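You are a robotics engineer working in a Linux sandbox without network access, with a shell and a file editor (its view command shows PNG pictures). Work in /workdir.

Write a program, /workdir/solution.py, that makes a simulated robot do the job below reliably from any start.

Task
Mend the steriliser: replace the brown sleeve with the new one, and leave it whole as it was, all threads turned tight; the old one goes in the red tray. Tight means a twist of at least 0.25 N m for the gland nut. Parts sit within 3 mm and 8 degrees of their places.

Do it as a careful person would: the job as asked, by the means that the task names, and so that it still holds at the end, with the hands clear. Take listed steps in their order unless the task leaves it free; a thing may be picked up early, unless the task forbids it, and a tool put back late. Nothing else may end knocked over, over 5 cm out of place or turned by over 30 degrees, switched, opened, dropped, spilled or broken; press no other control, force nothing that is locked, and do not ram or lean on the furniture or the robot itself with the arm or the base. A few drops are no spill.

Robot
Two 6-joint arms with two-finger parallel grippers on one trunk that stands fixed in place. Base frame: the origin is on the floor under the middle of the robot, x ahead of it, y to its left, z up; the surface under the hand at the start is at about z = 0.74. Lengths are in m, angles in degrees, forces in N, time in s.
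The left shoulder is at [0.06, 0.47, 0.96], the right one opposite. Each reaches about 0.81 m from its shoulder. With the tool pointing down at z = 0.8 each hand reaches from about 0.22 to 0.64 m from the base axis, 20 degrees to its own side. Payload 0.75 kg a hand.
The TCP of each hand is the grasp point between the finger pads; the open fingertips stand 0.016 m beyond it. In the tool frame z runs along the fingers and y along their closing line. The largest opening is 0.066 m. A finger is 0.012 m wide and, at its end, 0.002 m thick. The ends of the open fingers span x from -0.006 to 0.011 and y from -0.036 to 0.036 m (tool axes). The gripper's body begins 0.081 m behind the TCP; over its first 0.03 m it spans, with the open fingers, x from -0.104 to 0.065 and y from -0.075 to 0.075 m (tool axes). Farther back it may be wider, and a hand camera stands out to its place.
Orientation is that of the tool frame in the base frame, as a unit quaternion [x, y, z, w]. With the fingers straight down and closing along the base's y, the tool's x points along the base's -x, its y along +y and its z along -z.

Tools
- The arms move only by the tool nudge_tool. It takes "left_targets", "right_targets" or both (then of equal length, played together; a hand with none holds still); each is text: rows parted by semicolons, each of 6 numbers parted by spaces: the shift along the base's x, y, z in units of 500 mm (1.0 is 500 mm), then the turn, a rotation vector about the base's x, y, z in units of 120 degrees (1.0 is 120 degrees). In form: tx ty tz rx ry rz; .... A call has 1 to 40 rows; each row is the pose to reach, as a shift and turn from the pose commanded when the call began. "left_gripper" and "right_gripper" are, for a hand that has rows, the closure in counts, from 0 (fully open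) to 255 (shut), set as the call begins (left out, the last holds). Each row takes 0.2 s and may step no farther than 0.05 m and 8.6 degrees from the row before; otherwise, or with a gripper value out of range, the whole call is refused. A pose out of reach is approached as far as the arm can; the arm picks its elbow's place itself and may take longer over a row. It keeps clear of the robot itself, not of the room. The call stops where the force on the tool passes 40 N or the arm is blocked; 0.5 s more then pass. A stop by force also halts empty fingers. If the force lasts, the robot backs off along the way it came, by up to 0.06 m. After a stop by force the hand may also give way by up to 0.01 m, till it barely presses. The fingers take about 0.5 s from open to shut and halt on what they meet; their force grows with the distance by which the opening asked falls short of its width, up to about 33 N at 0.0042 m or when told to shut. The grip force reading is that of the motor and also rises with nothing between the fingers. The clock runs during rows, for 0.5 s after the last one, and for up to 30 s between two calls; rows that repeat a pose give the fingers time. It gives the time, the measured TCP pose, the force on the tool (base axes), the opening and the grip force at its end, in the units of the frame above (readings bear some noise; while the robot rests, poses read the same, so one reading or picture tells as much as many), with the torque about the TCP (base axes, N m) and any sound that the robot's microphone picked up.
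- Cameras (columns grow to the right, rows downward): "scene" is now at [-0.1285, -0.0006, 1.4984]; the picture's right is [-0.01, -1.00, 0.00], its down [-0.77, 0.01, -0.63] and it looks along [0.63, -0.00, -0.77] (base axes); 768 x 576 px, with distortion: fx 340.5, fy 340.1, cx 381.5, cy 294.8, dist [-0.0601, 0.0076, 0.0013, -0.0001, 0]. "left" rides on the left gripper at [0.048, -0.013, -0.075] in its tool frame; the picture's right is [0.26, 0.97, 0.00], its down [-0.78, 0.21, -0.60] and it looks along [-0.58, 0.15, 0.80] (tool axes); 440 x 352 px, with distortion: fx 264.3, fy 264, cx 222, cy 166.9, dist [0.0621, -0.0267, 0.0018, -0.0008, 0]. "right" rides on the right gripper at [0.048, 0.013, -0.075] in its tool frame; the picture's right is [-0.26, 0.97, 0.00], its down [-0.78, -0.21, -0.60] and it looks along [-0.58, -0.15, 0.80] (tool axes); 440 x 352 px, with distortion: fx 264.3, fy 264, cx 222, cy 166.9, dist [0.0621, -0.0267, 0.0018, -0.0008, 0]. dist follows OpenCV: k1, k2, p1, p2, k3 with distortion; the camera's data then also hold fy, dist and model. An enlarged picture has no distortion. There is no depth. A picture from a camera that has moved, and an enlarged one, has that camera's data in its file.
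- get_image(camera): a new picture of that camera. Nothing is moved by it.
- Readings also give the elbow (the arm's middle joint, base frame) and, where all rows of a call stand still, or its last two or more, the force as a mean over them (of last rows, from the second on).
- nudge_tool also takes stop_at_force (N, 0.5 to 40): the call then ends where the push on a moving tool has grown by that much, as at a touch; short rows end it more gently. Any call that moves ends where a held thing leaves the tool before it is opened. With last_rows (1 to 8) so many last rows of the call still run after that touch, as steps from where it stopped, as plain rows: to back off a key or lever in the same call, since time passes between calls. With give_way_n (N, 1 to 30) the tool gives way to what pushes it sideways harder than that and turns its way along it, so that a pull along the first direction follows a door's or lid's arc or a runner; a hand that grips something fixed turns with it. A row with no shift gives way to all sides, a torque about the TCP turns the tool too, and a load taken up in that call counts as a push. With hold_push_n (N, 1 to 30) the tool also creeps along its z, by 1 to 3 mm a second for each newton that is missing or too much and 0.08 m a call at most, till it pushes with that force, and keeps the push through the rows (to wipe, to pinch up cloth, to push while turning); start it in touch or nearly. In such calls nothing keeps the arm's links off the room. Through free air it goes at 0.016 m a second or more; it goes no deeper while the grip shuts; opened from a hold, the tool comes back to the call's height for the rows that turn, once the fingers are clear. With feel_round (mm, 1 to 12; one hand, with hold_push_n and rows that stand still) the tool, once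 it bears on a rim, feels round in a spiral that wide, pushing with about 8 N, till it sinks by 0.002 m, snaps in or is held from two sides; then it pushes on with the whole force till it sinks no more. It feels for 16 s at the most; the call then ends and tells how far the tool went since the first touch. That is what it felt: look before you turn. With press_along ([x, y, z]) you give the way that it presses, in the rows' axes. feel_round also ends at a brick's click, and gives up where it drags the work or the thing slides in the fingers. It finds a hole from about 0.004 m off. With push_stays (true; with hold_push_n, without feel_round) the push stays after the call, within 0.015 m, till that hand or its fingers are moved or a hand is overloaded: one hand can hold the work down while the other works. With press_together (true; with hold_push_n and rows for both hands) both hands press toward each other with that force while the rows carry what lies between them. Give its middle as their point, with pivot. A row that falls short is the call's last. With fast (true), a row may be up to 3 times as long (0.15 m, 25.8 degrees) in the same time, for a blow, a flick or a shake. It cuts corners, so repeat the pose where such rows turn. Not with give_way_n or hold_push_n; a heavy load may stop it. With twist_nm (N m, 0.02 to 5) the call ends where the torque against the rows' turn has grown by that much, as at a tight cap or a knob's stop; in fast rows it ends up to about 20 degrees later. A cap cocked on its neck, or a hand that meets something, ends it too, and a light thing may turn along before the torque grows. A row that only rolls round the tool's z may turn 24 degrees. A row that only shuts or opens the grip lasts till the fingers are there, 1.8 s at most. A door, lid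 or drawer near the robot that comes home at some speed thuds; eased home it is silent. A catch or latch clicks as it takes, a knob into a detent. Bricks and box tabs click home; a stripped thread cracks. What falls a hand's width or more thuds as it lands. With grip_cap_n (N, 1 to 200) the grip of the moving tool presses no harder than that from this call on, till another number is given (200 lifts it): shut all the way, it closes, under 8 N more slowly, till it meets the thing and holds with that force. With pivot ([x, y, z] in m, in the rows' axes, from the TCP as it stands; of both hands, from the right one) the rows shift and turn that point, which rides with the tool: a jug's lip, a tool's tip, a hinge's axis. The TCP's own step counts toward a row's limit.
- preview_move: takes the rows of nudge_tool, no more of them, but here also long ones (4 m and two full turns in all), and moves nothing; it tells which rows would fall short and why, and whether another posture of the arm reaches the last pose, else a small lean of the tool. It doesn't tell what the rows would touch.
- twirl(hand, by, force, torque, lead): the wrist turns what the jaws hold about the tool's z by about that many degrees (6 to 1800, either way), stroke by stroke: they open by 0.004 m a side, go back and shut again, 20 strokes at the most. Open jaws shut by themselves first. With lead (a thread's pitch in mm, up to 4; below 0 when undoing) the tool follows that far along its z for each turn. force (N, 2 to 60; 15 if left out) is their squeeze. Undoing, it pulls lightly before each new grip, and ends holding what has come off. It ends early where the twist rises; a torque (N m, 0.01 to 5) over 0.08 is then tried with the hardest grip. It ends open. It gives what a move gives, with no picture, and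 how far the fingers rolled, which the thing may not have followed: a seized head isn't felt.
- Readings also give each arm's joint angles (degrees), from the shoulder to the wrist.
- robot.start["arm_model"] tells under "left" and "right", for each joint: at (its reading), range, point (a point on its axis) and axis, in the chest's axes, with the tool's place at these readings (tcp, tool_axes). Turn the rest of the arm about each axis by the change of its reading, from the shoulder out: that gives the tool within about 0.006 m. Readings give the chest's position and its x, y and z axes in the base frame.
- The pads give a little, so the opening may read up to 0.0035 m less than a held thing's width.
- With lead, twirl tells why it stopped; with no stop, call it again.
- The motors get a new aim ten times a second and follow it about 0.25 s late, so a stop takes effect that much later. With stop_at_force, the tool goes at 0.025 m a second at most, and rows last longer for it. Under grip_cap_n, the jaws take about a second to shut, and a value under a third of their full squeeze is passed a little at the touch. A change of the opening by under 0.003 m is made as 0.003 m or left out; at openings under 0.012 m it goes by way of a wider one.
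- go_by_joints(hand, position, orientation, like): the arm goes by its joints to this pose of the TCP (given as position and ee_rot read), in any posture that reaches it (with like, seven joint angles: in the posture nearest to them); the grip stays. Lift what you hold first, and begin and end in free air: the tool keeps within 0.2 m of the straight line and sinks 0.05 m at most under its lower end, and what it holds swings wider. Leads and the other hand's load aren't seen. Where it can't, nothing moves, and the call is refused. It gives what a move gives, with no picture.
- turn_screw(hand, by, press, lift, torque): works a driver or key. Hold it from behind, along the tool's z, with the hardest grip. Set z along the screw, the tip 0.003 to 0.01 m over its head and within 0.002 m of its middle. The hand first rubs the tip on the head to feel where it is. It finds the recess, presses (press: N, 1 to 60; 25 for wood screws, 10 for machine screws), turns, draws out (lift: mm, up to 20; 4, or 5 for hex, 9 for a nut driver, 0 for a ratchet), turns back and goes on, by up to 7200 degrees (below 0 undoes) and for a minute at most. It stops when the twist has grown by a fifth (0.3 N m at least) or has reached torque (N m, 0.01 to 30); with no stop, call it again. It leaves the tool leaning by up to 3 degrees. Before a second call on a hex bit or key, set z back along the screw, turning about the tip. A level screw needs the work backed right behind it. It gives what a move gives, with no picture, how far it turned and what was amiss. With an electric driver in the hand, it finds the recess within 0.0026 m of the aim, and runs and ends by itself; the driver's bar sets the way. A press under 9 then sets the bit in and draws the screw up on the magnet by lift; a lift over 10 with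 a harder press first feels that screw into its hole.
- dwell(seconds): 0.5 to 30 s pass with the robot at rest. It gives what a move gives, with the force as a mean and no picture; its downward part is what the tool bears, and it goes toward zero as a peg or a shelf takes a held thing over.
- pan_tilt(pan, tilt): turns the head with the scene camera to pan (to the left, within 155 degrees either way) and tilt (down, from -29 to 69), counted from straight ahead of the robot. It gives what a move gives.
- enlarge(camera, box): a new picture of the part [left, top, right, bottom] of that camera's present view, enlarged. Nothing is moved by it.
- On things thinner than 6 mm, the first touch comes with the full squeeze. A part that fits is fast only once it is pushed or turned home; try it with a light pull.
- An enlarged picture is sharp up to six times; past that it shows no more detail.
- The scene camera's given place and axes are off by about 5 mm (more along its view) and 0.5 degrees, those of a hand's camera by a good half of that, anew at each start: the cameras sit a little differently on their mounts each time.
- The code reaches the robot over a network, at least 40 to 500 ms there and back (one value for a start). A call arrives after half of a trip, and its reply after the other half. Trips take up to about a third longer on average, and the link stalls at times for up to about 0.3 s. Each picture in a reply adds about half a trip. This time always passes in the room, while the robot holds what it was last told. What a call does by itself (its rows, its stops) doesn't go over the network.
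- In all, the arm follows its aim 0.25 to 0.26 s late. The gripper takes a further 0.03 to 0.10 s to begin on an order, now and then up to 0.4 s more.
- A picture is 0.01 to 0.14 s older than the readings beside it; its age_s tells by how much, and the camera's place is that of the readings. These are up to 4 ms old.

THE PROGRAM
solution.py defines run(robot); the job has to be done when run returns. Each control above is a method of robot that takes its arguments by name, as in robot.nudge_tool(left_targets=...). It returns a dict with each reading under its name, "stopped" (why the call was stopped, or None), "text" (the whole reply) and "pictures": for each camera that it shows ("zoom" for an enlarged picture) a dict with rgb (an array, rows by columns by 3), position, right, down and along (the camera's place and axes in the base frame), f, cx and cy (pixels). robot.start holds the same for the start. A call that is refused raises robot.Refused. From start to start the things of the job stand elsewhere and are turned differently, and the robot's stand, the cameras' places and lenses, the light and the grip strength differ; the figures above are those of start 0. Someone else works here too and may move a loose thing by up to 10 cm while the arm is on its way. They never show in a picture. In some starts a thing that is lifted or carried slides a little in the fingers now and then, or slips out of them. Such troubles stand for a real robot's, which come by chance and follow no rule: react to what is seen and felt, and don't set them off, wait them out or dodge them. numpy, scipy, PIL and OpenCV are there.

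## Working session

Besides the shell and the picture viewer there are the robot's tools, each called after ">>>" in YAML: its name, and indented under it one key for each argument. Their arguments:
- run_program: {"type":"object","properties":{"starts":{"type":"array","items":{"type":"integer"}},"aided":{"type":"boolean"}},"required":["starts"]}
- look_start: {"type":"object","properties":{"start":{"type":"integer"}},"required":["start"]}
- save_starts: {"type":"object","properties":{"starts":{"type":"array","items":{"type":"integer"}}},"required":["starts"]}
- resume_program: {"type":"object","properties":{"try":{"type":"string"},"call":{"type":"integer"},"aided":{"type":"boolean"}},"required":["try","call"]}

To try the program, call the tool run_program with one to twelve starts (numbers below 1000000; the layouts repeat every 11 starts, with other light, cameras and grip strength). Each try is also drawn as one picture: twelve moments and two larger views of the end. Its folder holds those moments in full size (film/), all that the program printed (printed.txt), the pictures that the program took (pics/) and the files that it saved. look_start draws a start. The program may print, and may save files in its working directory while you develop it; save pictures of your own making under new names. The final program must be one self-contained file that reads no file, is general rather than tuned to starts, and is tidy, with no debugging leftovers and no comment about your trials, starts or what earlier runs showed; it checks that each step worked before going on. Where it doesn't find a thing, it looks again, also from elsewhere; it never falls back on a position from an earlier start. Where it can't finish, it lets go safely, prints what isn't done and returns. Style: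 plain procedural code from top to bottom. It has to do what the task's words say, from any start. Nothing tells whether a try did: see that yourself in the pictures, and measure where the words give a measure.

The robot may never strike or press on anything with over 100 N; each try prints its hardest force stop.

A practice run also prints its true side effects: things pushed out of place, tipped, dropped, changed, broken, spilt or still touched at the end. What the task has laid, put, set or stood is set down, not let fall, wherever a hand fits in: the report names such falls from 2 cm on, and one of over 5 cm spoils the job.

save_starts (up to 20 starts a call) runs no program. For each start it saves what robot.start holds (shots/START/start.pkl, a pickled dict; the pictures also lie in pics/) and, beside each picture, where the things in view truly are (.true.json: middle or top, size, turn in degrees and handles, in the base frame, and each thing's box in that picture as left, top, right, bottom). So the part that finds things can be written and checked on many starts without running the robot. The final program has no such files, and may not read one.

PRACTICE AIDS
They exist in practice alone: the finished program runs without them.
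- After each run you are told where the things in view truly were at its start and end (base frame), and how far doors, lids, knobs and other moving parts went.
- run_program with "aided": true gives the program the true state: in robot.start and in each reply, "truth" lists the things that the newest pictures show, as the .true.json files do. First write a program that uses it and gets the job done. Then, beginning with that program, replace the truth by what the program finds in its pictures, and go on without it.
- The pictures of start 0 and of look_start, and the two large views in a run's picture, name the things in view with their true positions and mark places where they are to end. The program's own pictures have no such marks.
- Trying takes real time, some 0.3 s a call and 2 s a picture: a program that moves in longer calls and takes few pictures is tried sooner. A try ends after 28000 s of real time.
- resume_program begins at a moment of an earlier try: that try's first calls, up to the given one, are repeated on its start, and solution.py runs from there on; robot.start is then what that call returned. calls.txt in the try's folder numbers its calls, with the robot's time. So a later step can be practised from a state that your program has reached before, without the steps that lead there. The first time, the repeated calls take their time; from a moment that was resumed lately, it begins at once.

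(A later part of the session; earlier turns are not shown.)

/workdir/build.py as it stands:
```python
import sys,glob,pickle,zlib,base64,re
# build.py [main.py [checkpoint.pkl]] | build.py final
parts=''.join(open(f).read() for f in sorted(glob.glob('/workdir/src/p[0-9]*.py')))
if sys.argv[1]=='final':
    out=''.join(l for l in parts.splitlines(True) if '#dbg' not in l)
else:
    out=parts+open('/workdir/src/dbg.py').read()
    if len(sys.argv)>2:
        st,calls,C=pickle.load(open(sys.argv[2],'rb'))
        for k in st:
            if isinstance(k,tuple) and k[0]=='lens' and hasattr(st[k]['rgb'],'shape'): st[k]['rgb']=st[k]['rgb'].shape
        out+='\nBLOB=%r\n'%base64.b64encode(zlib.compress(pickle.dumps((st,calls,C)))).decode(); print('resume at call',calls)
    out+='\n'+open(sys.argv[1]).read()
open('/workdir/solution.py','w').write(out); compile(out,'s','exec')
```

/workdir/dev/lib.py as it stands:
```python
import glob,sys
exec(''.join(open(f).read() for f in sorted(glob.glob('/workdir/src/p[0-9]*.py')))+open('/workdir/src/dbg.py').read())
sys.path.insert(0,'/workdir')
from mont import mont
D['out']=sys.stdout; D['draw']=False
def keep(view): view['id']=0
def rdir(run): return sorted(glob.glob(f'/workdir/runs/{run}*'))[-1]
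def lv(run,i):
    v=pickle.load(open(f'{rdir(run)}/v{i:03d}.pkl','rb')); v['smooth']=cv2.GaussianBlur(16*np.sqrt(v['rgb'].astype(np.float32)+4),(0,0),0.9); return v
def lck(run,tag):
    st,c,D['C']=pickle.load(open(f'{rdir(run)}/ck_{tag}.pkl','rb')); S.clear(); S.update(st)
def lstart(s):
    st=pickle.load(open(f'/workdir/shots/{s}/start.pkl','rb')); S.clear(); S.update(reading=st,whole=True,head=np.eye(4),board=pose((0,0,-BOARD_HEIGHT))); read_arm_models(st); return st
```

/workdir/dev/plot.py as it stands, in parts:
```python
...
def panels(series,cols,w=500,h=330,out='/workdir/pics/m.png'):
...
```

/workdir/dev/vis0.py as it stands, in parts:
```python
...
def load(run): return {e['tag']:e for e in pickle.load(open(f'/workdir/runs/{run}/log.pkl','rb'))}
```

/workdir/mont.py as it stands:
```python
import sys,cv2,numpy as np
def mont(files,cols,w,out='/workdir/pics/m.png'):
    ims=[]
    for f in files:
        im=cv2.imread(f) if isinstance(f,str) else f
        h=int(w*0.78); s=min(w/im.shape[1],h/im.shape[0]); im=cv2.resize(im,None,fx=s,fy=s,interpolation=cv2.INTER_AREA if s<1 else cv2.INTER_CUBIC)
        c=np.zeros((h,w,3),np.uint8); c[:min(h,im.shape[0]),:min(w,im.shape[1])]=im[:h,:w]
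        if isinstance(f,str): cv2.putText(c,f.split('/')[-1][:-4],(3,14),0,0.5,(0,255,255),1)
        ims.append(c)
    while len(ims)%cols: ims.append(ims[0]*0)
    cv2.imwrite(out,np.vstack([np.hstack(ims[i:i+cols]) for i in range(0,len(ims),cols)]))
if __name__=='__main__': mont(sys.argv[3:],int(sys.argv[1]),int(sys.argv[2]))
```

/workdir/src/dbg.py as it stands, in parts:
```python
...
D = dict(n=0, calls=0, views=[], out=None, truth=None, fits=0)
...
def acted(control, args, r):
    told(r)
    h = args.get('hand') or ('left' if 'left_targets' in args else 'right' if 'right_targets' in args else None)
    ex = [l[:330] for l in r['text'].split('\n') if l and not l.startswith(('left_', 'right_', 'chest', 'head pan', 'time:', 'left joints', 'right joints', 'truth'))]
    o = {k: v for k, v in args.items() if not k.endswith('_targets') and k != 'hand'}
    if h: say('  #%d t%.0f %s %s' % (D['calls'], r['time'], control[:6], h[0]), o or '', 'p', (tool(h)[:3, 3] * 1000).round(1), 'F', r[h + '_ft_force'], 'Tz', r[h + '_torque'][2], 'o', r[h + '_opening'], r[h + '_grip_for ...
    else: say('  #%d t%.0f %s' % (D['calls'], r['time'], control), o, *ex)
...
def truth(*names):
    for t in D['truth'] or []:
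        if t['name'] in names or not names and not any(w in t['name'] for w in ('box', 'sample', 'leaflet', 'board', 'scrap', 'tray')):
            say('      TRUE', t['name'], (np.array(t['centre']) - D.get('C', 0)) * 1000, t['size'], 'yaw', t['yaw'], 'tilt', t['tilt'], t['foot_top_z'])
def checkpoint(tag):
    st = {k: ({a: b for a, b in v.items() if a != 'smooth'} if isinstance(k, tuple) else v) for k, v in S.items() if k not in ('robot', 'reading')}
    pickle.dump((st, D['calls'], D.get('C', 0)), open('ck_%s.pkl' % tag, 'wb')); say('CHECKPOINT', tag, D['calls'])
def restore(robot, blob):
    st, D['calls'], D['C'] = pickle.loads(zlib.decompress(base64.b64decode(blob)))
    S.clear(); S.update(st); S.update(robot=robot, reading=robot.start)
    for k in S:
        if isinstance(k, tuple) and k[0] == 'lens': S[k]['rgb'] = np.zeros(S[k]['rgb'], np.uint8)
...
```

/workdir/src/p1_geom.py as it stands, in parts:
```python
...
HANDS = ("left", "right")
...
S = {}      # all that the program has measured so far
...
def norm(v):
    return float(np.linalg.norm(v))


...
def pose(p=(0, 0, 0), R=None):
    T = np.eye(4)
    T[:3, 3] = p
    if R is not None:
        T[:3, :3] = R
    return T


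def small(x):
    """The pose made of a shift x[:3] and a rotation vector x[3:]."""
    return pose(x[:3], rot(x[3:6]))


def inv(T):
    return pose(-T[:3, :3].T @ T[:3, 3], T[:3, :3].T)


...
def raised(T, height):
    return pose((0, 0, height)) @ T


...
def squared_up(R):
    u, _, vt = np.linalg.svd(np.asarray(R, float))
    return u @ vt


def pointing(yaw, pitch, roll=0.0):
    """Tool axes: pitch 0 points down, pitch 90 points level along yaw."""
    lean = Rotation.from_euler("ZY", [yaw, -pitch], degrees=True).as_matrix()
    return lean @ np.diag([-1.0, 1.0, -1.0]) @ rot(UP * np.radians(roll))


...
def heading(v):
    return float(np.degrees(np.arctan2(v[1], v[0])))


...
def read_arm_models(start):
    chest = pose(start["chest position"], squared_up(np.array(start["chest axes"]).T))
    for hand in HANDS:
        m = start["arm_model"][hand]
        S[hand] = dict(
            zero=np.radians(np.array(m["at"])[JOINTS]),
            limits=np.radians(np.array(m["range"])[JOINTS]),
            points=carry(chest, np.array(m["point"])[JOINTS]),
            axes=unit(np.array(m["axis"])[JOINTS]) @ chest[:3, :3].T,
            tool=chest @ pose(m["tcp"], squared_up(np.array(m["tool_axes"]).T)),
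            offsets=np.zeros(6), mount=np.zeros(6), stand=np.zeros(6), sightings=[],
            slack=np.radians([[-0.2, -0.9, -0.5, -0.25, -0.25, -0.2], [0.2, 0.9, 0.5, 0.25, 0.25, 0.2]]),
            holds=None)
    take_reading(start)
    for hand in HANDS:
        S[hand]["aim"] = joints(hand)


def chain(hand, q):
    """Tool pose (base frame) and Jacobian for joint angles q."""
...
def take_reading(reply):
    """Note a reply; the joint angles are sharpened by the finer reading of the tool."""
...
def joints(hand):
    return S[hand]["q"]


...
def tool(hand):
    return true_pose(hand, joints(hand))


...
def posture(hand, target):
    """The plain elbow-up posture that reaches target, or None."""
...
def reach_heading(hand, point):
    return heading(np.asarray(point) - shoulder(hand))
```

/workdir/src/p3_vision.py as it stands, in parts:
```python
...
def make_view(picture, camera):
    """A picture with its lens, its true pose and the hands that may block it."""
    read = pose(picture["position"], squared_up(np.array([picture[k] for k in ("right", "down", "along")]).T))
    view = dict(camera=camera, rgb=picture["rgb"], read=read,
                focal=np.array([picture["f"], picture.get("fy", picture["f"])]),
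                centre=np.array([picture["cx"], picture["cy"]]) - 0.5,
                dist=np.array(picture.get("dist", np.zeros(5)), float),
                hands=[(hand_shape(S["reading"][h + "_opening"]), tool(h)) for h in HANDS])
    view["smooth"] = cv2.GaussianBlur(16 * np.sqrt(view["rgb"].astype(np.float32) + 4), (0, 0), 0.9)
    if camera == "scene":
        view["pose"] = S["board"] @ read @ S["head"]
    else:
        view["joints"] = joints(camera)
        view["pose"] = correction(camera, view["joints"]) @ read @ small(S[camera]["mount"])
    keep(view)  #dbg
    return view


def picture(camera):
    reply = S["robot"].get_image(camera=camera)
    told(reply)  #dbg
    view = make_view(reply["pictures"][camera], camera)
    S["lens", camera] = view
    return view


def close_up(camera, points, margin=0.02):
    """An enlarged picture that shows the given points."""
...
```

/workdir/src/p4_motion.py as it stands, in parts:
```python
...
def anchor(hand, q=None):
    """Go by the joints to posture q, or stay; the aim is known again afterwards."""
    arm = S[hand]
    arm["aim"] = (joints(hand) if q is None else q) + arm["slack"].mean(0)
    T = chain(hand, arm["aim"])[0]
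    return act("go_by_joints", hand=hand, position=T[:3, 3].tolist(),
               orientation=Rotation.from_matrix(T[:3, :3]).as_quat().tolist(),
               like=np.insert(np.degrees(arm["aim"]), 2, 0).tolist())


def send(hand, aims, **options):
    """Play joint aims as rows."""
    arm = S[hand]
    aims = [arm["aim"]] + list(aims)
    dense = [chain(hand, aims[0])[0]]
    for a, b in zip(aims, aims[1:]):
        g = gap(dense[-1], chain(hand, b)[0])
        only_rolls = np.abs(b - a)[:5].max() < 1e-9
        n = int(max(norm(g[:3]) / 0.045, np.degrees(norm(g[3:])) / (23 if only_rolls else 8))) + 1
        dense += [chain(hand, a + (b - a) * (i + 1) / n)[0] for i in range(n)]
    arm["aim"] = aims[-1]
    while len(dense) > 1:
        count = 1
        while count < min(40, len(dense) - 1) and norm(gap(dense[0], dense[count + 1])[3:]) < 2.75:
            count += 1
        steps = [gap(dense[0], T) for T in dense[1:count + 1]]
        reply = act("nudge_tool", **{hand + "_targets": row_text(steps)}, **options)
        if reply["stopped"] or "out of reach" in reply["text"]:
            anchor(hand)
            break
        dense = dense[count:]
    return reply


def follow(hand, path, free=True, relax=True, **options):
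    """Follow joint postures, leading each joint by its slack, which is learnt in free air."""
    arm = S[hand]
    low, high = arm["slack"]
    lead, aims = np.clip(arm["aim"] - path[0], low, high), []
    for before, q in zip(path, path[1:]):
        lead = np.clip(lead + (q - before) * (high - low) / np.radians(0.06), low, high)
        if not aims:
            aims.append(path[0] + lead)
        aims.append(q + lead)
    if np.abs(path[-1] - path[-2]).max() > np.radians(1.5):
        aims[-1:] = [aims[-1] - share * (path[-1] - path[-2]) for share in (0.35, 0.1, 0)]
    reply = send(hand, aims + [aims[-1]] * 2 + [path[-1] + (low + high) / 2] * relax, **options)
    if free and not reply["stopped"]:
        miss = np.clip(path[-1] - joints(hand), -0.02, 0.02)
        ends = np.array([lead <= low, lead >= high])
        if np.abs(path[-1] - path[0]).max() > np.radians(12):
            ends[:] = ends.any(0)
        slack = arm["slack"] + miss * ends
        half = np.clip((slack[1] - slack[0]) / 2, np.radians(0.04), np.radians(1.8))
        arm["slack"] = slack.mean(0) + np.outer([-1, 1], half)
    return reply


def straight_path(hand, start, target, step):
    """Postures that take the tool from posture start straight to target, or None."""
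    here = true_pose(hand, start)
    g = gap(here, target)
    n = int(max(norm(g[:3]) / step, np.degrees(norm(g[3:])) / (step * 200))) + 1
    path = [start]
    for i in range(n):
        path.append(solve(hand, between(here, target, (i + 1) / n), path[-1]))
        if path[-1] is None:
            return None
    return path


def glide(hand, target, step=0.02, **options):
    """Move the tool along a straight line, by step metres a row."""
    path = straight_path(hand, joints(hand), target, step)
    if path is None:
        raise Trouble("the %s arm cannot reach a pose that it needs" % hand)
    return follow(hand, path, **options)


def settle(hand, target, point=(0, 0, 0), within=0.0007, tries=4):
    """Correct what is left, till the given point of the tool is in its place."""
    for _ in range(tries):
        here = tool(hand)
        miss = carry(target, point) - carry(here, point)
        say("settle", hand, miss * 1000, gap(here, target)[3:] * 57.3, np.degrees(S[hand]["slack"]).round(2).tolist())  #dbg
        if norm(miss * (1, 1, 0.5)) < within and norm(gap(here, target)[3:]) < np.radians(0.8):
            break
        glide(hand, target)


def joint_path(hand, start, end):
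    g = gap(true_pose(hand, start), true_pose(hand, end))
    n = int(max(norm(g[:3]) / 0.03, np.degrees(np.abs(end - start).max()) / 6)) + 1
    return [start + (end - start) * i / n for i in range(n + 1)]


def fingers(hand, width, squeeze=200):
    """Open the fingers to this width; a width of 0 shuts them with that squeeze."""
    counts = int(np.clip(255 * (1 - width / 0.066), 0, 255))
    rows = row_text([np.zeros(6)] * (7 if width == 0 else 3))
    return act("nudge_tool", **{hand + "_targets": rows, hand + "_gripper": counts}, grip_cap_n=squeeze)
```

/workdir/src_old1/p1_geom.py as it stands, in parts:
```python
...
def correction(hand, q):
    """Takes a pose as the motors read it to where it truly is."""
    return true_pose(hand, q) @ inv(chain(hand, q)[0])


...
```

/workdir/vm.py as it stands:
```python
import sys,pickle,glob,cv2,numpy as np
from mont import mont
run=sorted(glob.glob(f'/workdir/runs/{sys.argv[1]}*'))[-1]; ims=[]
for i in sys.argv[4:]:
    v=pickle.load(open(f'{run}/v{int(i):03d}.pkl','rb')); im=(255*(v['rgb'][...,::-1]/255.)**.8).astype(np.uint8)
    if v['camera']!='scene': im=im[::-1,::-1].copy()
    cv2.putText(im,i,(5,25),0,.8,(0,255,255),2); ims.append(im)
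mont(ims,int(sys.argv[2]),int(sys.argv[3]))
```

View /workdir/pics/m.png

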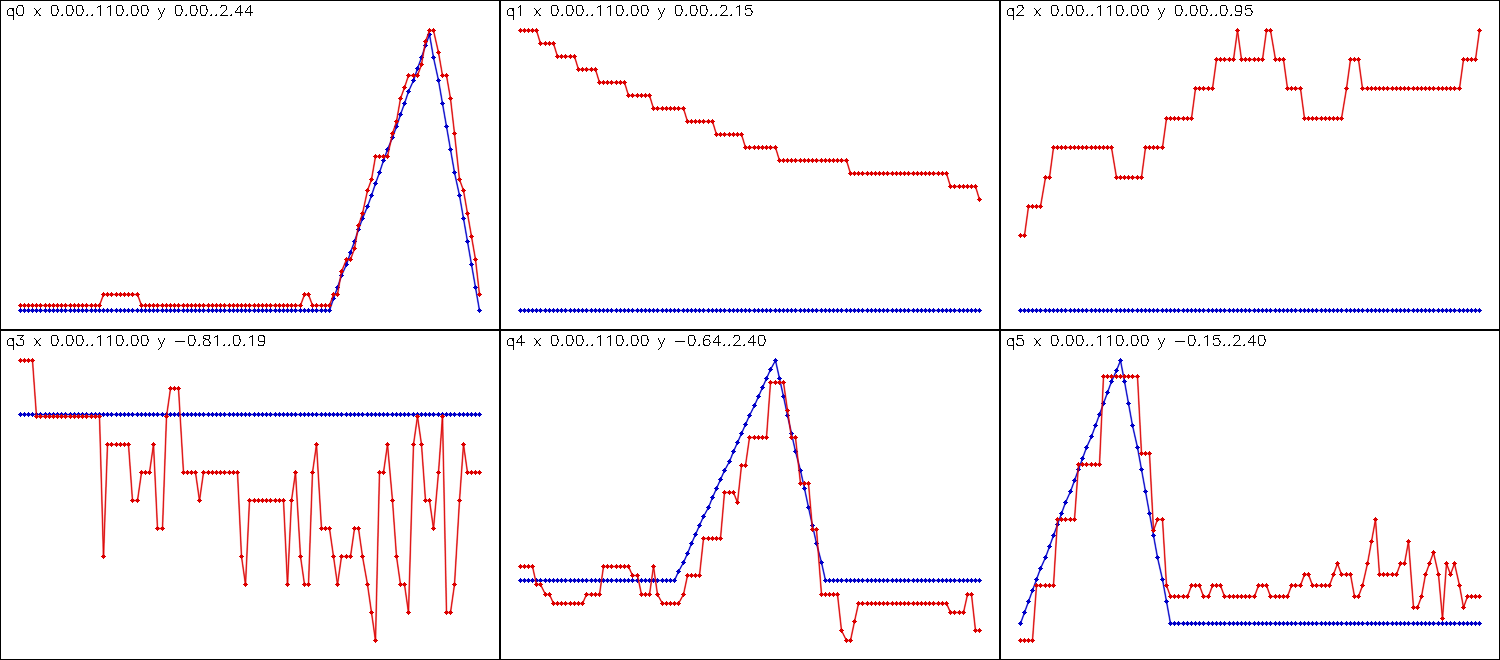

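```bash
cd /workdir; cat > dev/t8.py <<'EOF'
exec(open('/workdir/dev/lib.py').read())
sys.path.insert(0,'/workdir/dev'); from plot import panels
import itertools
lstart(0); h='left'
p=(.46,.10,1.08); T=S['board']@pose(p,pointing(heading(np.array(p)-(.06,.47,0)),40)); q=posture(h,T)
L=pickle.load(open(sorted(glob.glob('/workdir/runs/015*/log.pkl'))[-1],'rb'))+[l for l in pickle.load(open(sorted(glob.glob('/workdir/runs/014*/log.pkl'))[-1],'rb')) if l[0] in 'as']
A=np.array([l[2] for l in L]); Q=np.array([l[5] for l in L])[:,[0,1,3,4,5,6]]-np.degrees(q)
P=[chain(h,q+np.radians(a)) for a in A]; Ji=np.array([np.linalg.inv(j) for _,j in P]); P=np.array([t for t,_ in P]); R0=Rotation.from_matrix(P[:,:3,:3])
def rq(x,d): return np.round(x/d)*d
frames={'id':Rotation.identity(),'down':Rotation.from_quat([0,1,0,0]),'x':Rotation.from_quat([1,0,0,0]),'y90':Rotation.from_euler('y',90,degrees=True),'y-90':Rotation.from_euler('y',-90,degrees=True),'z90':Rotation.from_euler('z',90,degrees=True)}
res=[]
def sq(M): return np.array([squared_up(m) for m in M])
for fn,F in frames.items():
    R=R0*F; c=[]
    for d in (.001,.002,.004,.005,.01,1/128): c.append((('quat',d),Rotation.from_quat(rq(R.as_quat(),d))))
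    for d in (.005,.01,.02,np.radians(.5),np.radians(1)):
        c.append((('rotvec',d),Rotation.from_rotvec(rq(R.as_rotvec(),d)))); c.append((('mat',d),Rotation.from_matrix(sq(rq(R.as_matrix(),d)))))
        for o in ('xyz','xzy','yxz','yzx','zxy','zyx','zyz','zxz'): c.append(((o,d),Rotation.from_euler(o,rq(R.as_euler(o),d))))
    for name,Rq in c:
        for dp in (1e-6,5e-4,1e-3):
            e=np.c_[rq(P[:,:3,3],dp)-P[:,:3,3],(Rq*R.inv()).as_rotvec()]
            Y=A+np.degrees(np.einsum('nij,nj->ni',Ji,e))
            res.append(((Y-Q)[:,3:].std(0).mean(),fn,name,dp,(Y-Q).std(0),Y))
res.sort(key=lambda r:r[0]); print('none',(A-Q).std(0))
for r in res[:8]: print(r[:5])
Y=res[0][5]; n=np.arange(len(A)); panels([('q%d'%j,[(n,(Q-A)[:,j]),(n,(Y-A)[:,j])]) for j in (0,3,4,5)],2,750,330)
EOF
python3 dev/t8.py
```

```text
none [0.1  0.64 0.19 0.25 0.23 0.32]
(np.float64(0.27042646061488496), 'x', ('quat', 0.001), 1e-06, array([0.1 , 0.63, 0.19, 0.25, 0.24, 0.32]))
(np.float64(0.2704264606148852), 'id', ('quat', 0.001), 1e-06, array([0.1 , 0.63, 0.19, 0.25, 0.24, 0.32]))
(np.float64(0.27042646061488523), 'down', ('quat', 0.001), 1e-06, array([0.1 , 0.63, 0.19, 0.25, 0.24, 0.32]))
(np.float64(0.270497800504884), 'x', ('quat', 0.001), 0.0005, array([0.1 , 0.63, 0.2 , 0.25, 0.24, 0.32]))
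(np.float64(0.2704978005048843), 'id', ('quat', 0.001), 0.0005, array([0.1 , 0.63, 0.2 , 0.25, 0.24, 0.32]))
(np.float64(0.27049780050488437), 'down', ('quat', 0.001), 0.0005, array([0.1 , 0.63, 0.2 , 0.25, 0.24, 0.32]))
(np.float64(0.27141081607742024), 'x', ('quat', 0.001), 0.001, array([0.11, 0.63, 0.2 , 0.25, 0.24, 0.32]))
(np.float64(0.2714108160774205), 'id', ('quat', 0.001), 0.001, array([0.11, 0.63, 0.2 , 0.25, 0.24, 0.32]))
```

View /workdir/pics/m.png

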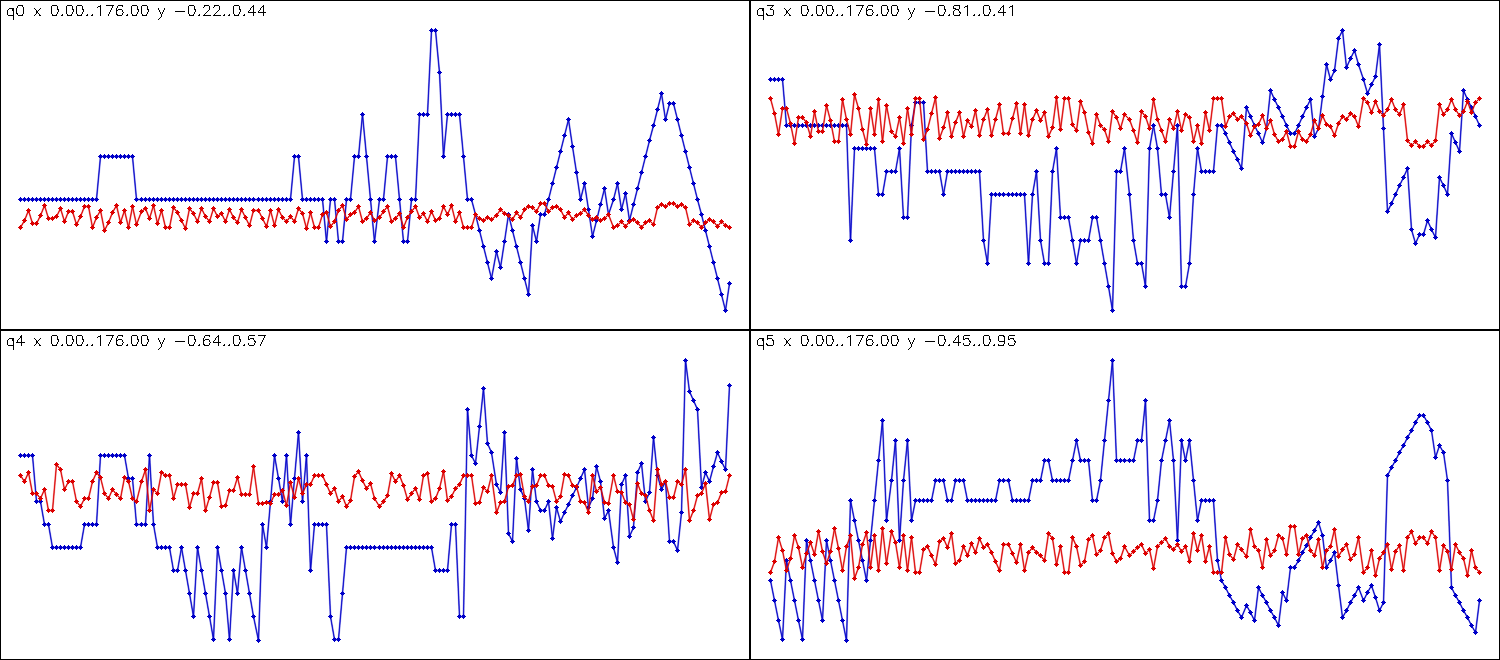

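```bash
cd /workdir; python3 - <<'EOF'
s=open('src/p1_geom.py').read()
s=s.replace('''slack=np.radians([[-0.2, -0.9, -0.5, -0.25, -0.25, -0.2], [0.2, 0.9, 0.5, 0.25, 0.25, 0.2]]),
            holds=None)''','''slack=np.radians([0.13, 1.0, 0.35, 0.05, 0.08, 0.1]), sag=np.zeros(6), holds=None)''')
open('src/p1_geom.py','w').write(s)
s=open('src/p4_motion.py').read()
s=s.replace('arm["slack"].mean(0)','arm["sag"]')
a=s.index('def follow'); b=s.index('def straight_path')
s=s[:a]+'''def follow(hand, path, free=True, relax=True, **options):
    """Follow joint postures, leading each joint by its slack; the sag is learnt in free air."""
    arm = S[hand]
    slack, sag = arm["slack"], arm["sag"]
    lead, aims = np.clip(arm["aim"] - sag - path[0], -slack, slack), []
    for before, q in zip(path, path[1:]):
        lead = np.clip(lead + (q - before) * slack / np.radians(0.05), -slack, slack)
        if not aims:
            aims.append(path[0] + sag + lead)
        aims.append(q + sag + lead)
    if np.abs(path[-1] - path[-2]).max() > np.radians(2):
        aims.insert(-1, aims[-1] - 0.3 * (path[-1] - path[-2]))
    ease = np.array([0, 0.7, 0, 0, 0, 0]) * lead
    reply = send(hand, aims + [aims[-1]] + [aims[-1] - ease] * relax, **options)
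    if free and not reply["stopped"]:
        far = np.abs(path[-1] - path[0]).max() > np.radians(10)
        miss = np.clip(path[-1] - joints(hand), -0.025, 0.025)
        arm["sag"] = sag + miss * (0.9 if far else 0.5)
        if not far and abs(lead[1]) == slack[1]:
            slack[1] = np.clip(slack[1] + 0.4 * miss[1] * np.sign(lead[1]), np.radians(0.5), np.radians(1.6))
    return reply


'''+s[b:]
s=s.replace('np.degrees(S[hand]["slack"]).round(2).tolist()','np.degrees(S[hand]["sag"]), np.degrees(S[hand]["slack"][1])')
s+='''

def roll(hand, angle, **options):
    """Turn the last joint alone to this angle."""
    aim = S[hand]["aim"].copy()
    aim[5] = np.radians(angle)
    return send(hand, [aim], **options)
'''
open('src/p4_motion.py','w').write(s)
s=open('src/p3_vision.py').read()
s=s.replace('''        view["pose"] = correction(camera, view["joints"]) @ read @ small(S[camera]["mount"])''','''        view["eye"] = inv(S[camera]["read"]) @ read
        view["pose"] = tool(camera) @ view["eye"] @ small(S[camera]["mount"])''')
open('src/p3_vision.py','w').write(s)
s=open('src/dbg.py').read()
s=s.replace("S.update(robot=robot, reading=robot.start)\n","S.update(robot=robot); take_reading(robot.start if 'left_position' in robot.start else st['reading'])\n").replace("if k not in ('robot', 'reading')}","if k != 'robot'}; st['reading'] = {k: v for k, v in S['reading'].items() if k not in ('pictures', 'truth', 'arm_model')}")
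open('src/dbg.py','w').write(s)
EOF
cat > dev/h.py <<'EOF'
def goto(h,T):
    follow(h,joint_path(h,joints(h),posture(h,T)))
def tc(name):
    return [np.array(t['centre'])-D['C'] for t in D['truth'] if t['name']==name][0]
def shift(h,d,**o):
    return glide(h,pose(d)@tool(h),step=0.005,free=False,relax=False,**o)
EOF
cat dev/h.py > dev/m10.py; cat >> dev/m10.py <<'EOF'
def run(robot):
    restore(robot,BLOB)
    for h in HANDS: S[h].update(slack=np.radians([0.13, 1.0, 0.35, 0.05, 0.08, 0.1]), sag=np.radians([0,-1,-.5,0,-.2,0]))
    h='left'; yaw=reach_heading(h,(0,0,0))
    anchor(h); T=pose((0,0,0.153),pointing(yaw,0)); settle(h,T)
    for i in range(4):
        roll(h,-160); fingers(h,0); roll(h,160)
        close_up('right',[(0,0,.13),(0,0,.19)]); truth('gland nut','lamp chamber')
        if i>=2:
            here=tool(h); shift(h,(0,0,.008))
            if tool(h)[2,3]-here[2,3]>0.005: break
            glide(h,here,free=False)
        fingers(h,0.06)
    checkpoint('off')
    T=tool(h); glide(h,raised(T,0.04),step=0.005); close_up('right',[(0,0,.13),(0,0,.22)]); picture(h); truth('gland nut','lamp chamber','brown sleeve')
    dz=tool(h)[2,3]-(tc('gland nut')[2]-0.013)
    P=pose((-0.13,-0.02,dz),pointing(reach_heading(h,(-0.13,-0.02,0)),0))
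    goto(h,raised(P,0.2)); glide(h,raised(P,0.02),step=.03); glide(h,raised(P,-0.002),step=0.004,free=False)
    fingers(h,0.066); glide(h,raised(P,0.06)); picture(h); truth('gland nut'); glide(h,raised(P,0.22),step=.04)
    goto(h,pose((-.07,.06,.22),pointing(yaw,10))); close_up(h,[(0,0,.13),(0,0,.17)],0.01)
    close_up('right',[(0,0,.13),(0,0,.17)],0.01); close_up('scene',[(0,0,.1),(0,0,.2)]); truth()
    checkpoint('bare')
EOF
python3 build.py dev/m10.py runs/009_start2/ck_nut.pkl
```

```text
resume at call 120
```

>>> resume_program:
  try: "009_start2"
  call: 120
  aided: true

```text
start 2: the program crashed; ended at 278 s after 9 calls; force stops 0; side effects: uv nut is still touched; picture: runs/016_start2/film.png
truly, at the start (base frame, m): new sleeve middle [0.538, 0.267, 0.823], turned 131.0 degrees; gland nut middle [0.436, 0.16, 0.9], turned -90.0 degrees; lamp cover middle [0.436, 0.16, 0.921], turned -90.0 degrees; scrap top [0.406, -0.035, 0.754], turned -90.0 degrees; lamp chamber middle [0.436, 0.16, 0.822], turned -90.0 degrees; red tray middle [0.406, -0.035, 0.765], turned -90.0 degrees; beige work board middle [0.391, 0.16, 0.775], turned -90.0 degrees; blue water sample middle [0.396, -0.195, 0.754], turned -178.0 degrees; steriliser leaflet middle [0.706, 0.232, 0.873], turned -88.0 degrees; brown sample box left front ear middle [0.309, -0.282, 0.741], turned to -0.0 degrees (shut 90.0, open 0.0); brown sample box left side middle [0.399, -0.282, 0.741], turned to 0.0 degrees (shut 90.0, open 0.0); brown sample box left back ear middle [0.487, -0.282, 0.741], turned to 0.0 degrees (shut 90.0, open 0.0)
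truly, at the end (base frame, m): new sleeve middle [0.538, 0.267, 0.823], turned 131.0 degrees; lamp tube middle [0.361, 0.335, 0.824], turned -74.0 degrees; gland nut middle [0.436, 0.161, 0.9], turned -90.0 degrees; lamp cover middle [0.308, 0.22, 0.766], turned -96.0 degrees; brown sleeve middle [0.436, 0.161, 0.842], turned -90.0 degrees; scrap top [0.406, -0.035, 0.754], turned -90.0 degrees; lamp chamber middle [0.436, 0.161, 0.822], turned -90.0 degrees; beige work board middle [0.391, 0.16, 0.775], turned -90.0 degrees; red tray middle [0.406, -0.035, 0.765], turned -90.0 degrees; blue water sample middle [0.396, -0.195, 0.754], turned -178.0 degrees; steriliser leaflet middle [0.706, 0.232, 0.873], turned -88.0 degrees; brown sample box left side middle [0.399, -0.282, 0.741], turned to 0.0 degrees (shut 90.0, open 0.0); brown sample box left back ear middle [0.487, -0.282, 0.741], turned to 0.0 degrees (shut 90.0, open 0.0); brown sample box left front ear middle [0.309, -0.282, 0.741], turned to -0.0 degrees (shut 90.0, open 0.0); brown sample box left lid wing middle [0.573, -0.292, 0.741], turned to 0.0 degrees (shut 90.0, open 0.0); brown sample box middle [0.399, -0.385, 0.741], turned -90.0 degrees
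truly, parts that move: brown sample box left front ear turns from 90 (shut) to 0 (open) degrees: -0 at the start, -0 to -0 on the way, -0 at the end; brown sample box left side turns from 90 (shut) to 0 (open) degrees: 0 at the start, 0 to 0 on the way, 0 at the end; brown sample box left back ear turns from 90 (shut) to 0 (open) degrees: 0 at the start, 0 to 0 on the way, 0 at the end; brown sample box left lid wing turns from 90 (shut) to 0 (open) degrees: 0 at the start, 0 to 0 on the way, 0 at the end
Traceback (most recent call last):
  File "solution.py", line 846, in run
    roll(h,-160); fingers(h,0); roll(h,160)
                                ~~~~^^^^^^^
  File "solution.py", line 618, in roll
    return send(hand, [aim], **options)
  File "solution.py", line 538, in send
    reply = act("nudge_tool", **{hand + "_targets": row_text(steps)}, **options)
  File "solution.py", line 494, in act
    reply = getattr(S["robot"], control)(**arguments)
Refused: row 1 steps farther than a row can; nothing moved
```

```bash
cd /workdir; cat > last.sh <<'EOF'
r=$(ls -d /workdir/runs/* | tail -1); [ -n "$2" ] && r=$(ls -d /workdir/runs/$2* | tail -1); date; echo $r; cat $r/out.txt | cut -c1-${1:-230}; tail -12 $r/printed.txt
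EOF
cat > pics.sh <<'EOF'
r=$(ls -d /workdir/runs/* | tail -1); cd /workdir; python3 vm.py $(basename $r) ${1:-3} ${2:-500} $(ls $r/v*.pkl | sed 's/.*v\([0-9]*\).pkl/\1/')
EOF
sh last.sh; sh pics.sh 4 420
```

```text
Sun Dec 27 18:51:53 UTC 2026
/workdir/runs/016_start2
  #121 t264 go_by_ l {'position': [0.4387765569375498, 0.16454537596199306, 0.9066848107841051], 'orientation': [0.334140493068859, 0.9424907880916918, 0.005038466272926437, -0.005988247791970337], 'like': [39.00660191932827, 29.9
settle left [ 2.5  -1.42  7.93] [-0.07 -0.46 -0.48] [ 0.  -1.  -0.5  0.  -0.2  0. ] 1.0
  #122 t266 nudge_ l  p [  0.5  -0.1 150.8] F [-0.7, 0.8, -1.6] Tz 0.04 o 0.0657 0.1
settle left [-0.48  0.12  2.18] [0.02 0.12 0.01] [ 0.   -1.07 -0.59  0.03  0.02 -0.  ] 1.0585
  #123 t268 nudge_ l  p [  1.1  -1.2 152.9] F [-1.6, 0.5, -0.9] Tz 0.0 o 0.0657 0.1
settle left [-1.08  1.23  0.06] [0.17 0.18 0.01] [-0.01 -1.15 -0.47  0.02  0.09 -0.01] 1.1204
  #124 t270 nudge_ l  p [ -1.1   0.7 152. ] F [2.0, -2.0, 0.7] Tz -0.01 o 0.0657 0.0
settle left [ 1.12 -0.68  1.03] [-0.2  -0.17  0.12] [-0.03 -1.14 -0.58  0.05  0.07  0.02] 1.1139
  #125 t272 nudge_ l  p [  0.5   0.5 153.6] F [-3.0, 1.3, -1.1] Tz -0.03 o 0.0657 0.0
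  #126 t274 nudge_ l  p [  1.8  -0.5 155.3] F [0.0, 0.1, -0.5] Tz 0.01 o 0.0657 0.1
  #127 t275 nudge_ l  p [  2.   -0.2 155.7] F [-4.0, 2.9, -0.9] Tz 0.0 o 0.0657 0.0
  #128 t278 nudge_ l {'left_gripper': 255, 'grip_cap_n': 200} p [  1.9  -1.5 155.8] F [-3.1, 1.3, 0.1] Tz -0.03 o 0.0448 26.8
  File "solution.py", line 618, in roll
    return send(hand, [aim], **options)
  File "solution.py", line 538, in send
    reply = act("nudge_tool", **{hand + "_targets": row_text(steps)}, **options)
  File "solution.py", line 494, in act
    reply = getattr(S["robot"], control)(**arguments)
           ~~~~~~~~~~~~^^
Refused: row 1 steps farther than a row can; nothing movedls: cannot access '/workdir/runs/016_start2/v*.pkl': No such file or directory
Traceback (most recent call last):
  File "/workdir/vm.py", line 8, in <module>
    mont(ims,int(sys.argv[2]),int(sys.argv[3]))
    ~~~~^^^^^^^^^^^^^^^^^^^^^^^^^^^^^^^^^^^^^^^
  File "/workdir/mont.py", line 11, in mont
    cv2.imwrite(out,np.vstack([np.hstack(ims[i:i+cols]) for i in range(0,len(ims),cols)]))
                    ~~~~~~~~~^^^^^^^^^^^^^^^^^^^^^^^^^^^^^^^^^^^^^^^^^^^^^^^^^^^^^^^^^^^^
ValueError: need at least one array to concatenate
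```

View /workdir/pics/m.png

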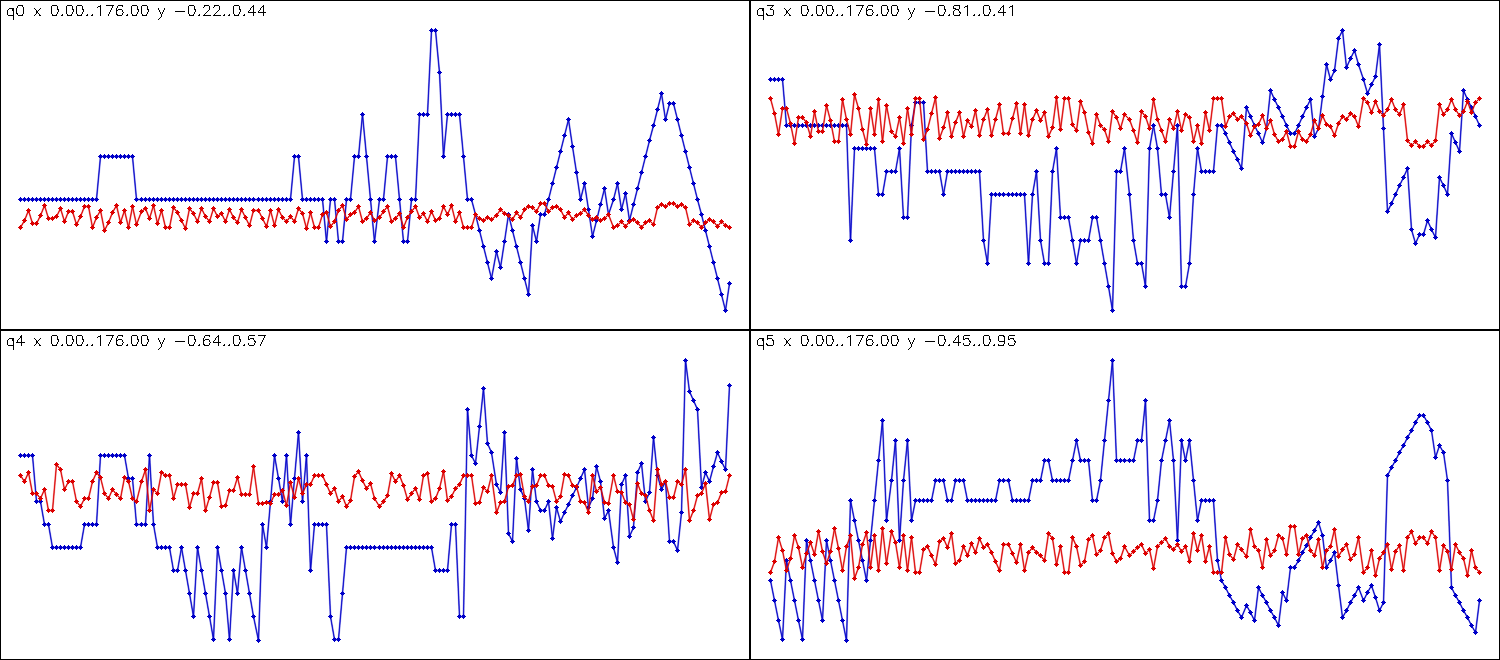

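```bash
cd /workdir; python3 - <<'EOF'
s=open('src/p4_motion.py').read()
s=s.replace('''        only_rolls = np.abs(b - a)[:5].max() < 1e-9
        n = int(max(norm(g[:3]) / 0.045, np.degrees(norm(g[3:])) / (23 if only_rolls else 8))) + 1
''','''        if np.array_equal(a[:5], b[:5]):
            n = int(np.degrees(abs(b[5] - a[5])) / 23) + 1
        else:
            n = int(max(norm(g[:3]) / 0.045, np.degrees(norm(g[3:])) / 8)) + 1
''')
open('src/p4_motion.py','w').write(s)
s=open('src/dbg.py').read()
s=s.replace("and k != 'hand'}","and k not in ('hand', 'position', 'orientation', 'like')}")
open('src/dbg.py','w').write(s)
EOF
python3 build.py dev/m10.py runs/009_start2/ck_nut.pkl
```

```text
resume at call 120
```

>>> resume_program:
  try: "009_start2"
  call: 120
  aided: true

```text
start 2: the program ran to its end; ended at 374 s after 57 calls; force stops 0; side effects: none; picture: runs/017_start2/film.png
truly, at the start (base frame, m): new sleeve middle [0.538, 0.267, 0.823], turned 131.0 degrees; gland nut middle [0.436, 0.16, 0.9], turned -90.0 degrees; lamp cover middle [0.436, 0.16, 0.921], turned -90.0 degrees; scrap top [0.406, -0.035, 0.754], turned -90.0 degrees; lamp chamber middle [0.436, 0.16, 0.822], turned -90.0 degrees; red tray middle [0.406, -0.035, 0.765], turned -90.0 degrees; beige work board middle [0.391, 0.16, 0.775], turned -90.0 degrees; blue water sample middle [0.396, -0.195, 0.754], turned -178.0 degrees; steriliser leaflet middle [0.706, 0.232, 0.873], turned -88.0 degrees; brown sample box left front ear middle [0.309, -0.282, 0.741], turned to -0.0 degrees (shut 90.0, open 0.0); brown sample box left side middle [0.399, -0.282, 0.741], turned to 0.0 degrees (shut 90.0, open 0.0); brown sample box left back ear middle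 [0.487, -0.282, 0.741], turned to 0.0 degrees (shut 90.0, open 0.0)
truly, at the end (base frame, m): new sleeve middle [0.538, 0.267, 0.823], turned 131.0 degrees; lamp tube middle [0.361, 0.335, 0.824], turned -74.0 degrees; gland nut middle [0.31, 0.138, 0.763], turned -64.0 degrees; lamp cover middle [0.309, 0.22, 0.766], turned -96.0 degrees; brown sleeve middle [0.436, 0.159, 0.842], turned -89.0 degrees; scrap top [0.406, -0.035, 0.754], turned -90.0 degrees; red tray middle [0.406, -0.035, 0.765], turned -90.0 degrees; lamp chamber middle [0.436, 0.159, 0.822], turned -89.0 degrees; beige work board middle [0.391, 0.16, 0.775], turned -90.0 degrees; blue water sample middle [0.396, -0.195, 0.754], turned -178.0 degrees; brown sample box left side middle [0.399, -0.282, 0.741], turned to 0.0 degrees (shut 90.0, open 0.0); brown sample box left back ear middle [0.487, -0.282, 0.741], turned to 0.0 degrees (shut 90.0, open 0.0); brown sample box left front ear middle [0.309, -0.282, 0.741], turned to -0.0 degrees (shut 90.0, open 0.0); brown sample box left lid wing middle [0.573, -0.292, 0.741], turned to 0.0 degrees (shut 90.0, open 0.0); steriliser leaflet middle [0.706, 0.232, 0.873], turned -88.0 degrees; brown sample box middle [0.399, -0.385, 0.741], turned -90.0 degrees
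truly, parts that move: brown sample box left front ear turns from 90 (shut) to 0 (open) degrees: -0 at the start, -0 to -0 on the way, -0 at the end; brown sample box left side turns from 90 (shut) to 0 (open) degrees: 0 at the start, 0 to 0 on the way, 0 at the end; brown sample box left back ear turns from 90 (shut) to 0 (open) degrees: 0 at the start, 0 to 0 on the way, 0 at the end; brown sample box left lid wing turns from 90 (shut) to 0 (open) degrees: 0 at the start, 0 to 0 on the way, 0 at the end
```

```bash
cd /workdir; sh last.sh; sh pics.sh 4 420
```

```text
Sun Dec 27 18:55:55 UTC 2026
/workdir/runs/017_start2
  #121 t264 go_by_ l  p [ -2.4   1.3 145.1] F [-0.5, 1.1, 0.5] Tz 0.0 o 0.0657 0.0
settle left [ 2.39 -1.32  7.91] [ 0.07 -0.4  -0.48] [ 0.  -1.  -0.5  0.  -0.2  0. ] 1.0
  #122 t266 nudge_ l  p [  0.3  -0.6 151. ] F [-1.0, 1.0, -1.7] Tz 0.04 o 0.0657 0.1
settle left [-0.28  0.62  1.98] [0.02 0.12 0.12] [-0.03 -1.08 -0.55  0.03 -0.01  0.02] 1.0666
  #123 t268 nudge_ l  p [  1.4  -0.9 154. ] F [2.3, -2.2, 0.2] Tz 0.0 o 0.0657 0.0
settle left [-1.4   0.92 -1.04] [0.23 0.04 0.12] [ 0.01 -1.16 -0.32 -0.05 -0.08  0.14] 1.1268
  #124 t270 nudge_ l  p [ -0.6   0.9 150.8] F [4.2, -3.5, 0.6] Tz -0.01 o 0.0657 0.0
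settle left [ 0.61 -0.88  2.21] [-0.17 -0.06  0.12] [ 0.01 -1.18 -0.52 -0.    0.05  0.18] 1.1405
  #125 t272 nudge_ l  p [ -0.1  -0.4 153.3] F [-0.3, 0.3, -1.2] Tz 0.0 o 0.0657 0.1
  #126 t274 nudge_ l  p [  0.2  -1.4 153.9] F [1.4, 0.0, -0.7] Tz -0.01 o 0.0657 0.0
  #127 t275 nudge_ l  p [  0.7  -1.  154.4] F [-1.9, 2.1, -1.8] Tz 0.0 o 0.0657 0.1
  #128 t278 nudge_ l {'left_gripper': 255, 'grip_cap_n': 200} p [  0.4  -1.6 154.6] F [-4.5, 2.2, -1.6] Tz 0.11 o 0.0446 26.7
  #129 t280 nudge_ l  p [ -0.   -1.2 155.1] F [-1.3, 1.0, 5.4] Tz -0.09 o 0.0446 26.3
  #130 t282 nudge_ l  p [ -0.1  -3.3 156. ] F [1.2, -2.4, 0.1] Tz -0.04 o 0.0446 27.2
  #131 t283 nudge_ l  p [  0.9  -2.9 156.3] F [3.5, -4.0, 2.2] Tz -0.05 o 0.0446 26.7
      TRUE gland nut [  1.   0. 152.] [0.046, 0.046, 0.026] yaw -132.0 tilt 0 [0.889, 0.915]
      TRUE lamp chamber [ 1.  0. 72.] [0.13, 0.1, 0.145] yaw -90.0 tilt 0 [0.75, 0.895]
  #133 t286 nudge_ l {'left_gripper': 23, 'grip_cap_n': 200} p [  1.2  -2.5 156.4] F [0.0, 1.8, -1.4] Tz 0.01 o 0.0597 0.1
  #134 t289 nudge_ l  p [  1.2  -2.3 156.3] F [1.2, -0.5, -1.3] Tz -0.02 o 0.0597 0.0
  #135 t291 nudge_ l  p [  1.4  -1.8 156.4] F [0.8, -0.7, -0.9] Tz -0.02 o 0.0597 0.0
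  #136 t292 nudge_ l  p [  1.1  -2.1 156.5] F [-1.4, 0.2, 0.0] Tz -0.02 o 0.0597 0.1
  #137 t295 nudge_ l {'left_gripper': 255, 'grip_cap_n': 200} p [  1.   -2.2 156.5] F [0.2, -0.2, 0.0] Tz 0.02 o 0.045 26.8
  #138 t297 nudge_ l  p [ -0.   -1.3 157.1] F [-4.4, 3.3, 2.1] Tz -0.04 o 0.0448 26.9
  #139 t299 nudge_ l  p [  0.2  -2.7 157.8] F [-0.4, -0.9, 2.2] Tz -0.07 o 0.0448 26.6
  #140 t301 nudge_ l  p [  0.8  -2.6 157.9] F [-0.4, -0.6, 5.2] Tz 0.0 o 0.0448 26.5
      TRUE gland nut [  1.   0. 153.] [0.046, 0.046, 0.026] yaw -173.0 tilt 0 [0.89, 0.917]
      TRUE lamp chamber [ 1.  0. 72.] [0.13, 0.1, 0.145] yaw -90.0 tilt 0 [0.75, 0.895]
  #142 t303 nudge_ l {'left_gripper': 23, 'grip_cap_n': 200} p [  1.1  -2.9 157.9] F [2.1, -1.6, 0.4] Tz 0.0 o 0.0599 0.0
  #143 t306 nudge_ l  p [  0.7  -3.1 157.9] F [2.5, -2.4, 1.1] Tz 0.03 o 0.0599 0.1
  #144 t308 nudge_ l  p [  0.7  -2.5 157.9] F [2.0, -1.3, 0.5] Tz 0.0 o 0.0599 0.1
  #145 t310 nudge_ l  p [  1.1  -2.1 157.8] F [-1.6, 1.0, -0.1] Tz 0.03 o 0.0599 0.1
  #146 t312 nudge_ l {'left_gripper': 255, 'grip_cap_n': 200} p [  1.3  -2.4 157.9] F [-0.7, 0.8, -1.0] Tz 0.0 o 0.0446 27.8
  #147 t314 nudge_ l  p [  0.2  -1.1 158.4] F [-5.5, 3.4, 0.6] Tz -0.05 o 0.0446 26.8
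  #148 t317 nudge_ l  p [ -0.   -3.1 159.2] F [1.6, -2.1, 7.2] Tz -0.02 o 0.0446 27.0
  #149 t318 nudge_ l  p [  0.8  -3.1 159.5] F [-1.4, -0.8, 0.5] Tz -0.01 o 0.0446 27.1
      TRUE gland nut [  1.   0. 155.] [0.046, 0.046, 0.026] yaw 147.0 tilt 0 [0.892, 0.918]
      TRUE lamp chamber [ 1.  0. 72.] [0.13, 0.1, 0.145] yaw -90.0 tilt 0 [0.75, 0.895]
  #151 t321 nudge_ l  p [ -0.8  -1.6 162.4] F [-6.5, 4.4, -20.8] Tz -0.04 o 0.0445 26.9
  #152 t323 nudge_ l  p [ -1.2  -1.5 160.1] F [-3.1, 3.2, 5.4] Tz 0.05 o 0.0445 27.0
  #153 t325 nudge_ l {'left_gripper': 23, 'grip_cap_n': 200} p [ -1.3  -1.2 160.1] F [1.0, 0.1, -0.6] Tz -0.03 o 0.0604 0.1
  #154 t327 nudge_ l  p [  0.2  -3.5 159.2] F [3.8, -2.7, 0.1] Tz 0.0 o 0.0604 0.0
  #155 t329 nudge_ l  p [ -0.6  -3.3 158.8] F [-1.3, 0.8, -1.4] Tz 0.0 o 0.0604 0.1
  #156 t331 nudge_ l  p [ -0.8  -2.7 158.9] F [0.2, -0.7, 0.1] Tz 0.02 o 0.0604 0.0
  #157 t333 nudge_ l {'left_gripper': 255, 'grip_cap_n': 200} p [  0.1  -1.6 159.2] F [-0.5, 1.6, 0.4] Tz 0.08 o 0.0443 26.7
  #158 t336 nudge_ l  p [ -1.6  -0.3 159.6] F [-5.3, 3.1, 2.4] Tz -0.02 o 0.0443 27.0
  #159 t338 nudge_ l  p [ -1.8  -4.  159.8] F [-1.4, -1.1, -0.3] Tz -0.01 o 0.0443 27.3
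  #160 t339 nudge_ l  p [ -0.2  -3.8 160.2] F [2.3, -2.0, -0.3] Tz -0.01 o 0.0443 27.3
      TRUE gland nut [  0.   0. 157.] [0.046, 0.046, 0.026] yaw 106.0 tilt 1 [0.893, 0.92]
      TRUE lamp chamber [ 0. -1. 72.] [0.13, 0.1, 0.145] yaw -89.0 tilt 0 [0.75, 0.895]
  #162 t342 nudge_ l  p [  0.8  -3.4 166.5] F [-0.2, 1.2, -3.3] Tz -0.03 o 0.0443 27.1
CHECKPOINT off 162
  #163 t345 nudge_ l  p [  1.1  -3.6 204.6] F [-1.8, 1.5, -3.2] Tz 0.0 o 0.0443 27.1
      TRUE gland nut [  1.   0. 202.] [0.046, 0.046, 0.026] yaw 106.0 tilt 1 [0.938, 0.965]
      TRUE brown sleeve [ 0.  0. 92.] [0.031, 0.031, 0.146] yaw -89.0 tilt 0 [0.769, 0.915]
      TRUE lamp chamber [ 0. -1. 72.] [0.13, 0.1, 0.145] yaw -89.0 tilt 0 [0.75, 0.895]
  #166 t353 nudge_ l  p [-115.9  -20.6  218.8] F [3.2, -4.9, 0.9] Tz 0.04 o 0.0443 27.3
  #167 t355 nudge_ l  p [-129.9  -20.5  219.5] F [2.7, -3.4, 1.0] Tz 0.0 o 0.0443 27.4
  #168 t358 nudge_ l  p [-131.6  -19.1   33.2] F [-0.4, 0.0, -0.1] Tz -0.02 o 0.0443 27.0
  #169 t361 nudge_ l  p [-128.4  -20.8   17.4] F [0.2, -1.5, 12.1] Tz -0.07 o 0.0443 26.6
  #170 t363 nudge_ l {'left_gripper': 0, 'grip_cap_n': 200} p [-128.3  -20.8   17.5] F [0.3, 1.6, -0.5] Tz 0.03 o 0.0659 0.0
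  #171 t366 nudge_ l  p [-129.8  -21.8   77.6] F [-2.0, 1.7, -2.3] Tz 0.02 o 0.0659 0.0
      TRUE gland nut [-126.  -22.   13.] [0.046, 0.046, 0.026] yaw -64.0 tilt 0 [0.75, 0.776]
  #173 t369 nudge_ l  p [-128.3  -17.6  238.2] F [-2.0, 2.1, -1.8] Tz -0.01 o 0.0659 0.0
  #174 t372 nudge_ l  p [-69.8  59.6 219.4] F [-0.1, 0.0, -1.0] Tz 0.03 o 0.0659 0.1
      TRUE new sleeve [102. 107.  73.] [0.031, 0.031, 0.146] yaw 131.0 tilt 0 [0.75, 0.896]
      TRUE lamp tube [-75. 175.  74.] [0.028, 0.028, 0.148] yaw -74.0 tilt 0 [0.75, 0.898]
      TRUE gland nut [-126.  -22.   13.] [0.046, 0.046, 0.026] yaw -64.0 tilt 0 [0.75, 0.776]
      TRUE lamp cover [-127.   60.   16.] [0.042, 0.042, 0.033] yaw -96.0 tilt 0 [0.75, 0.783]
      TRUE brown sleeve [ 0. -1. 92.] [0.031, 0.031, 0.146] yaw -89.0 tilt 0 [0.769, 0.915]
      TRUE lamp chamber [ 0. -1. 72.] [0.13, 0.1, 0.145] yaw -89.0 tilt 0 [0.75, 0.895]
CHECKPOINT bare 177
```

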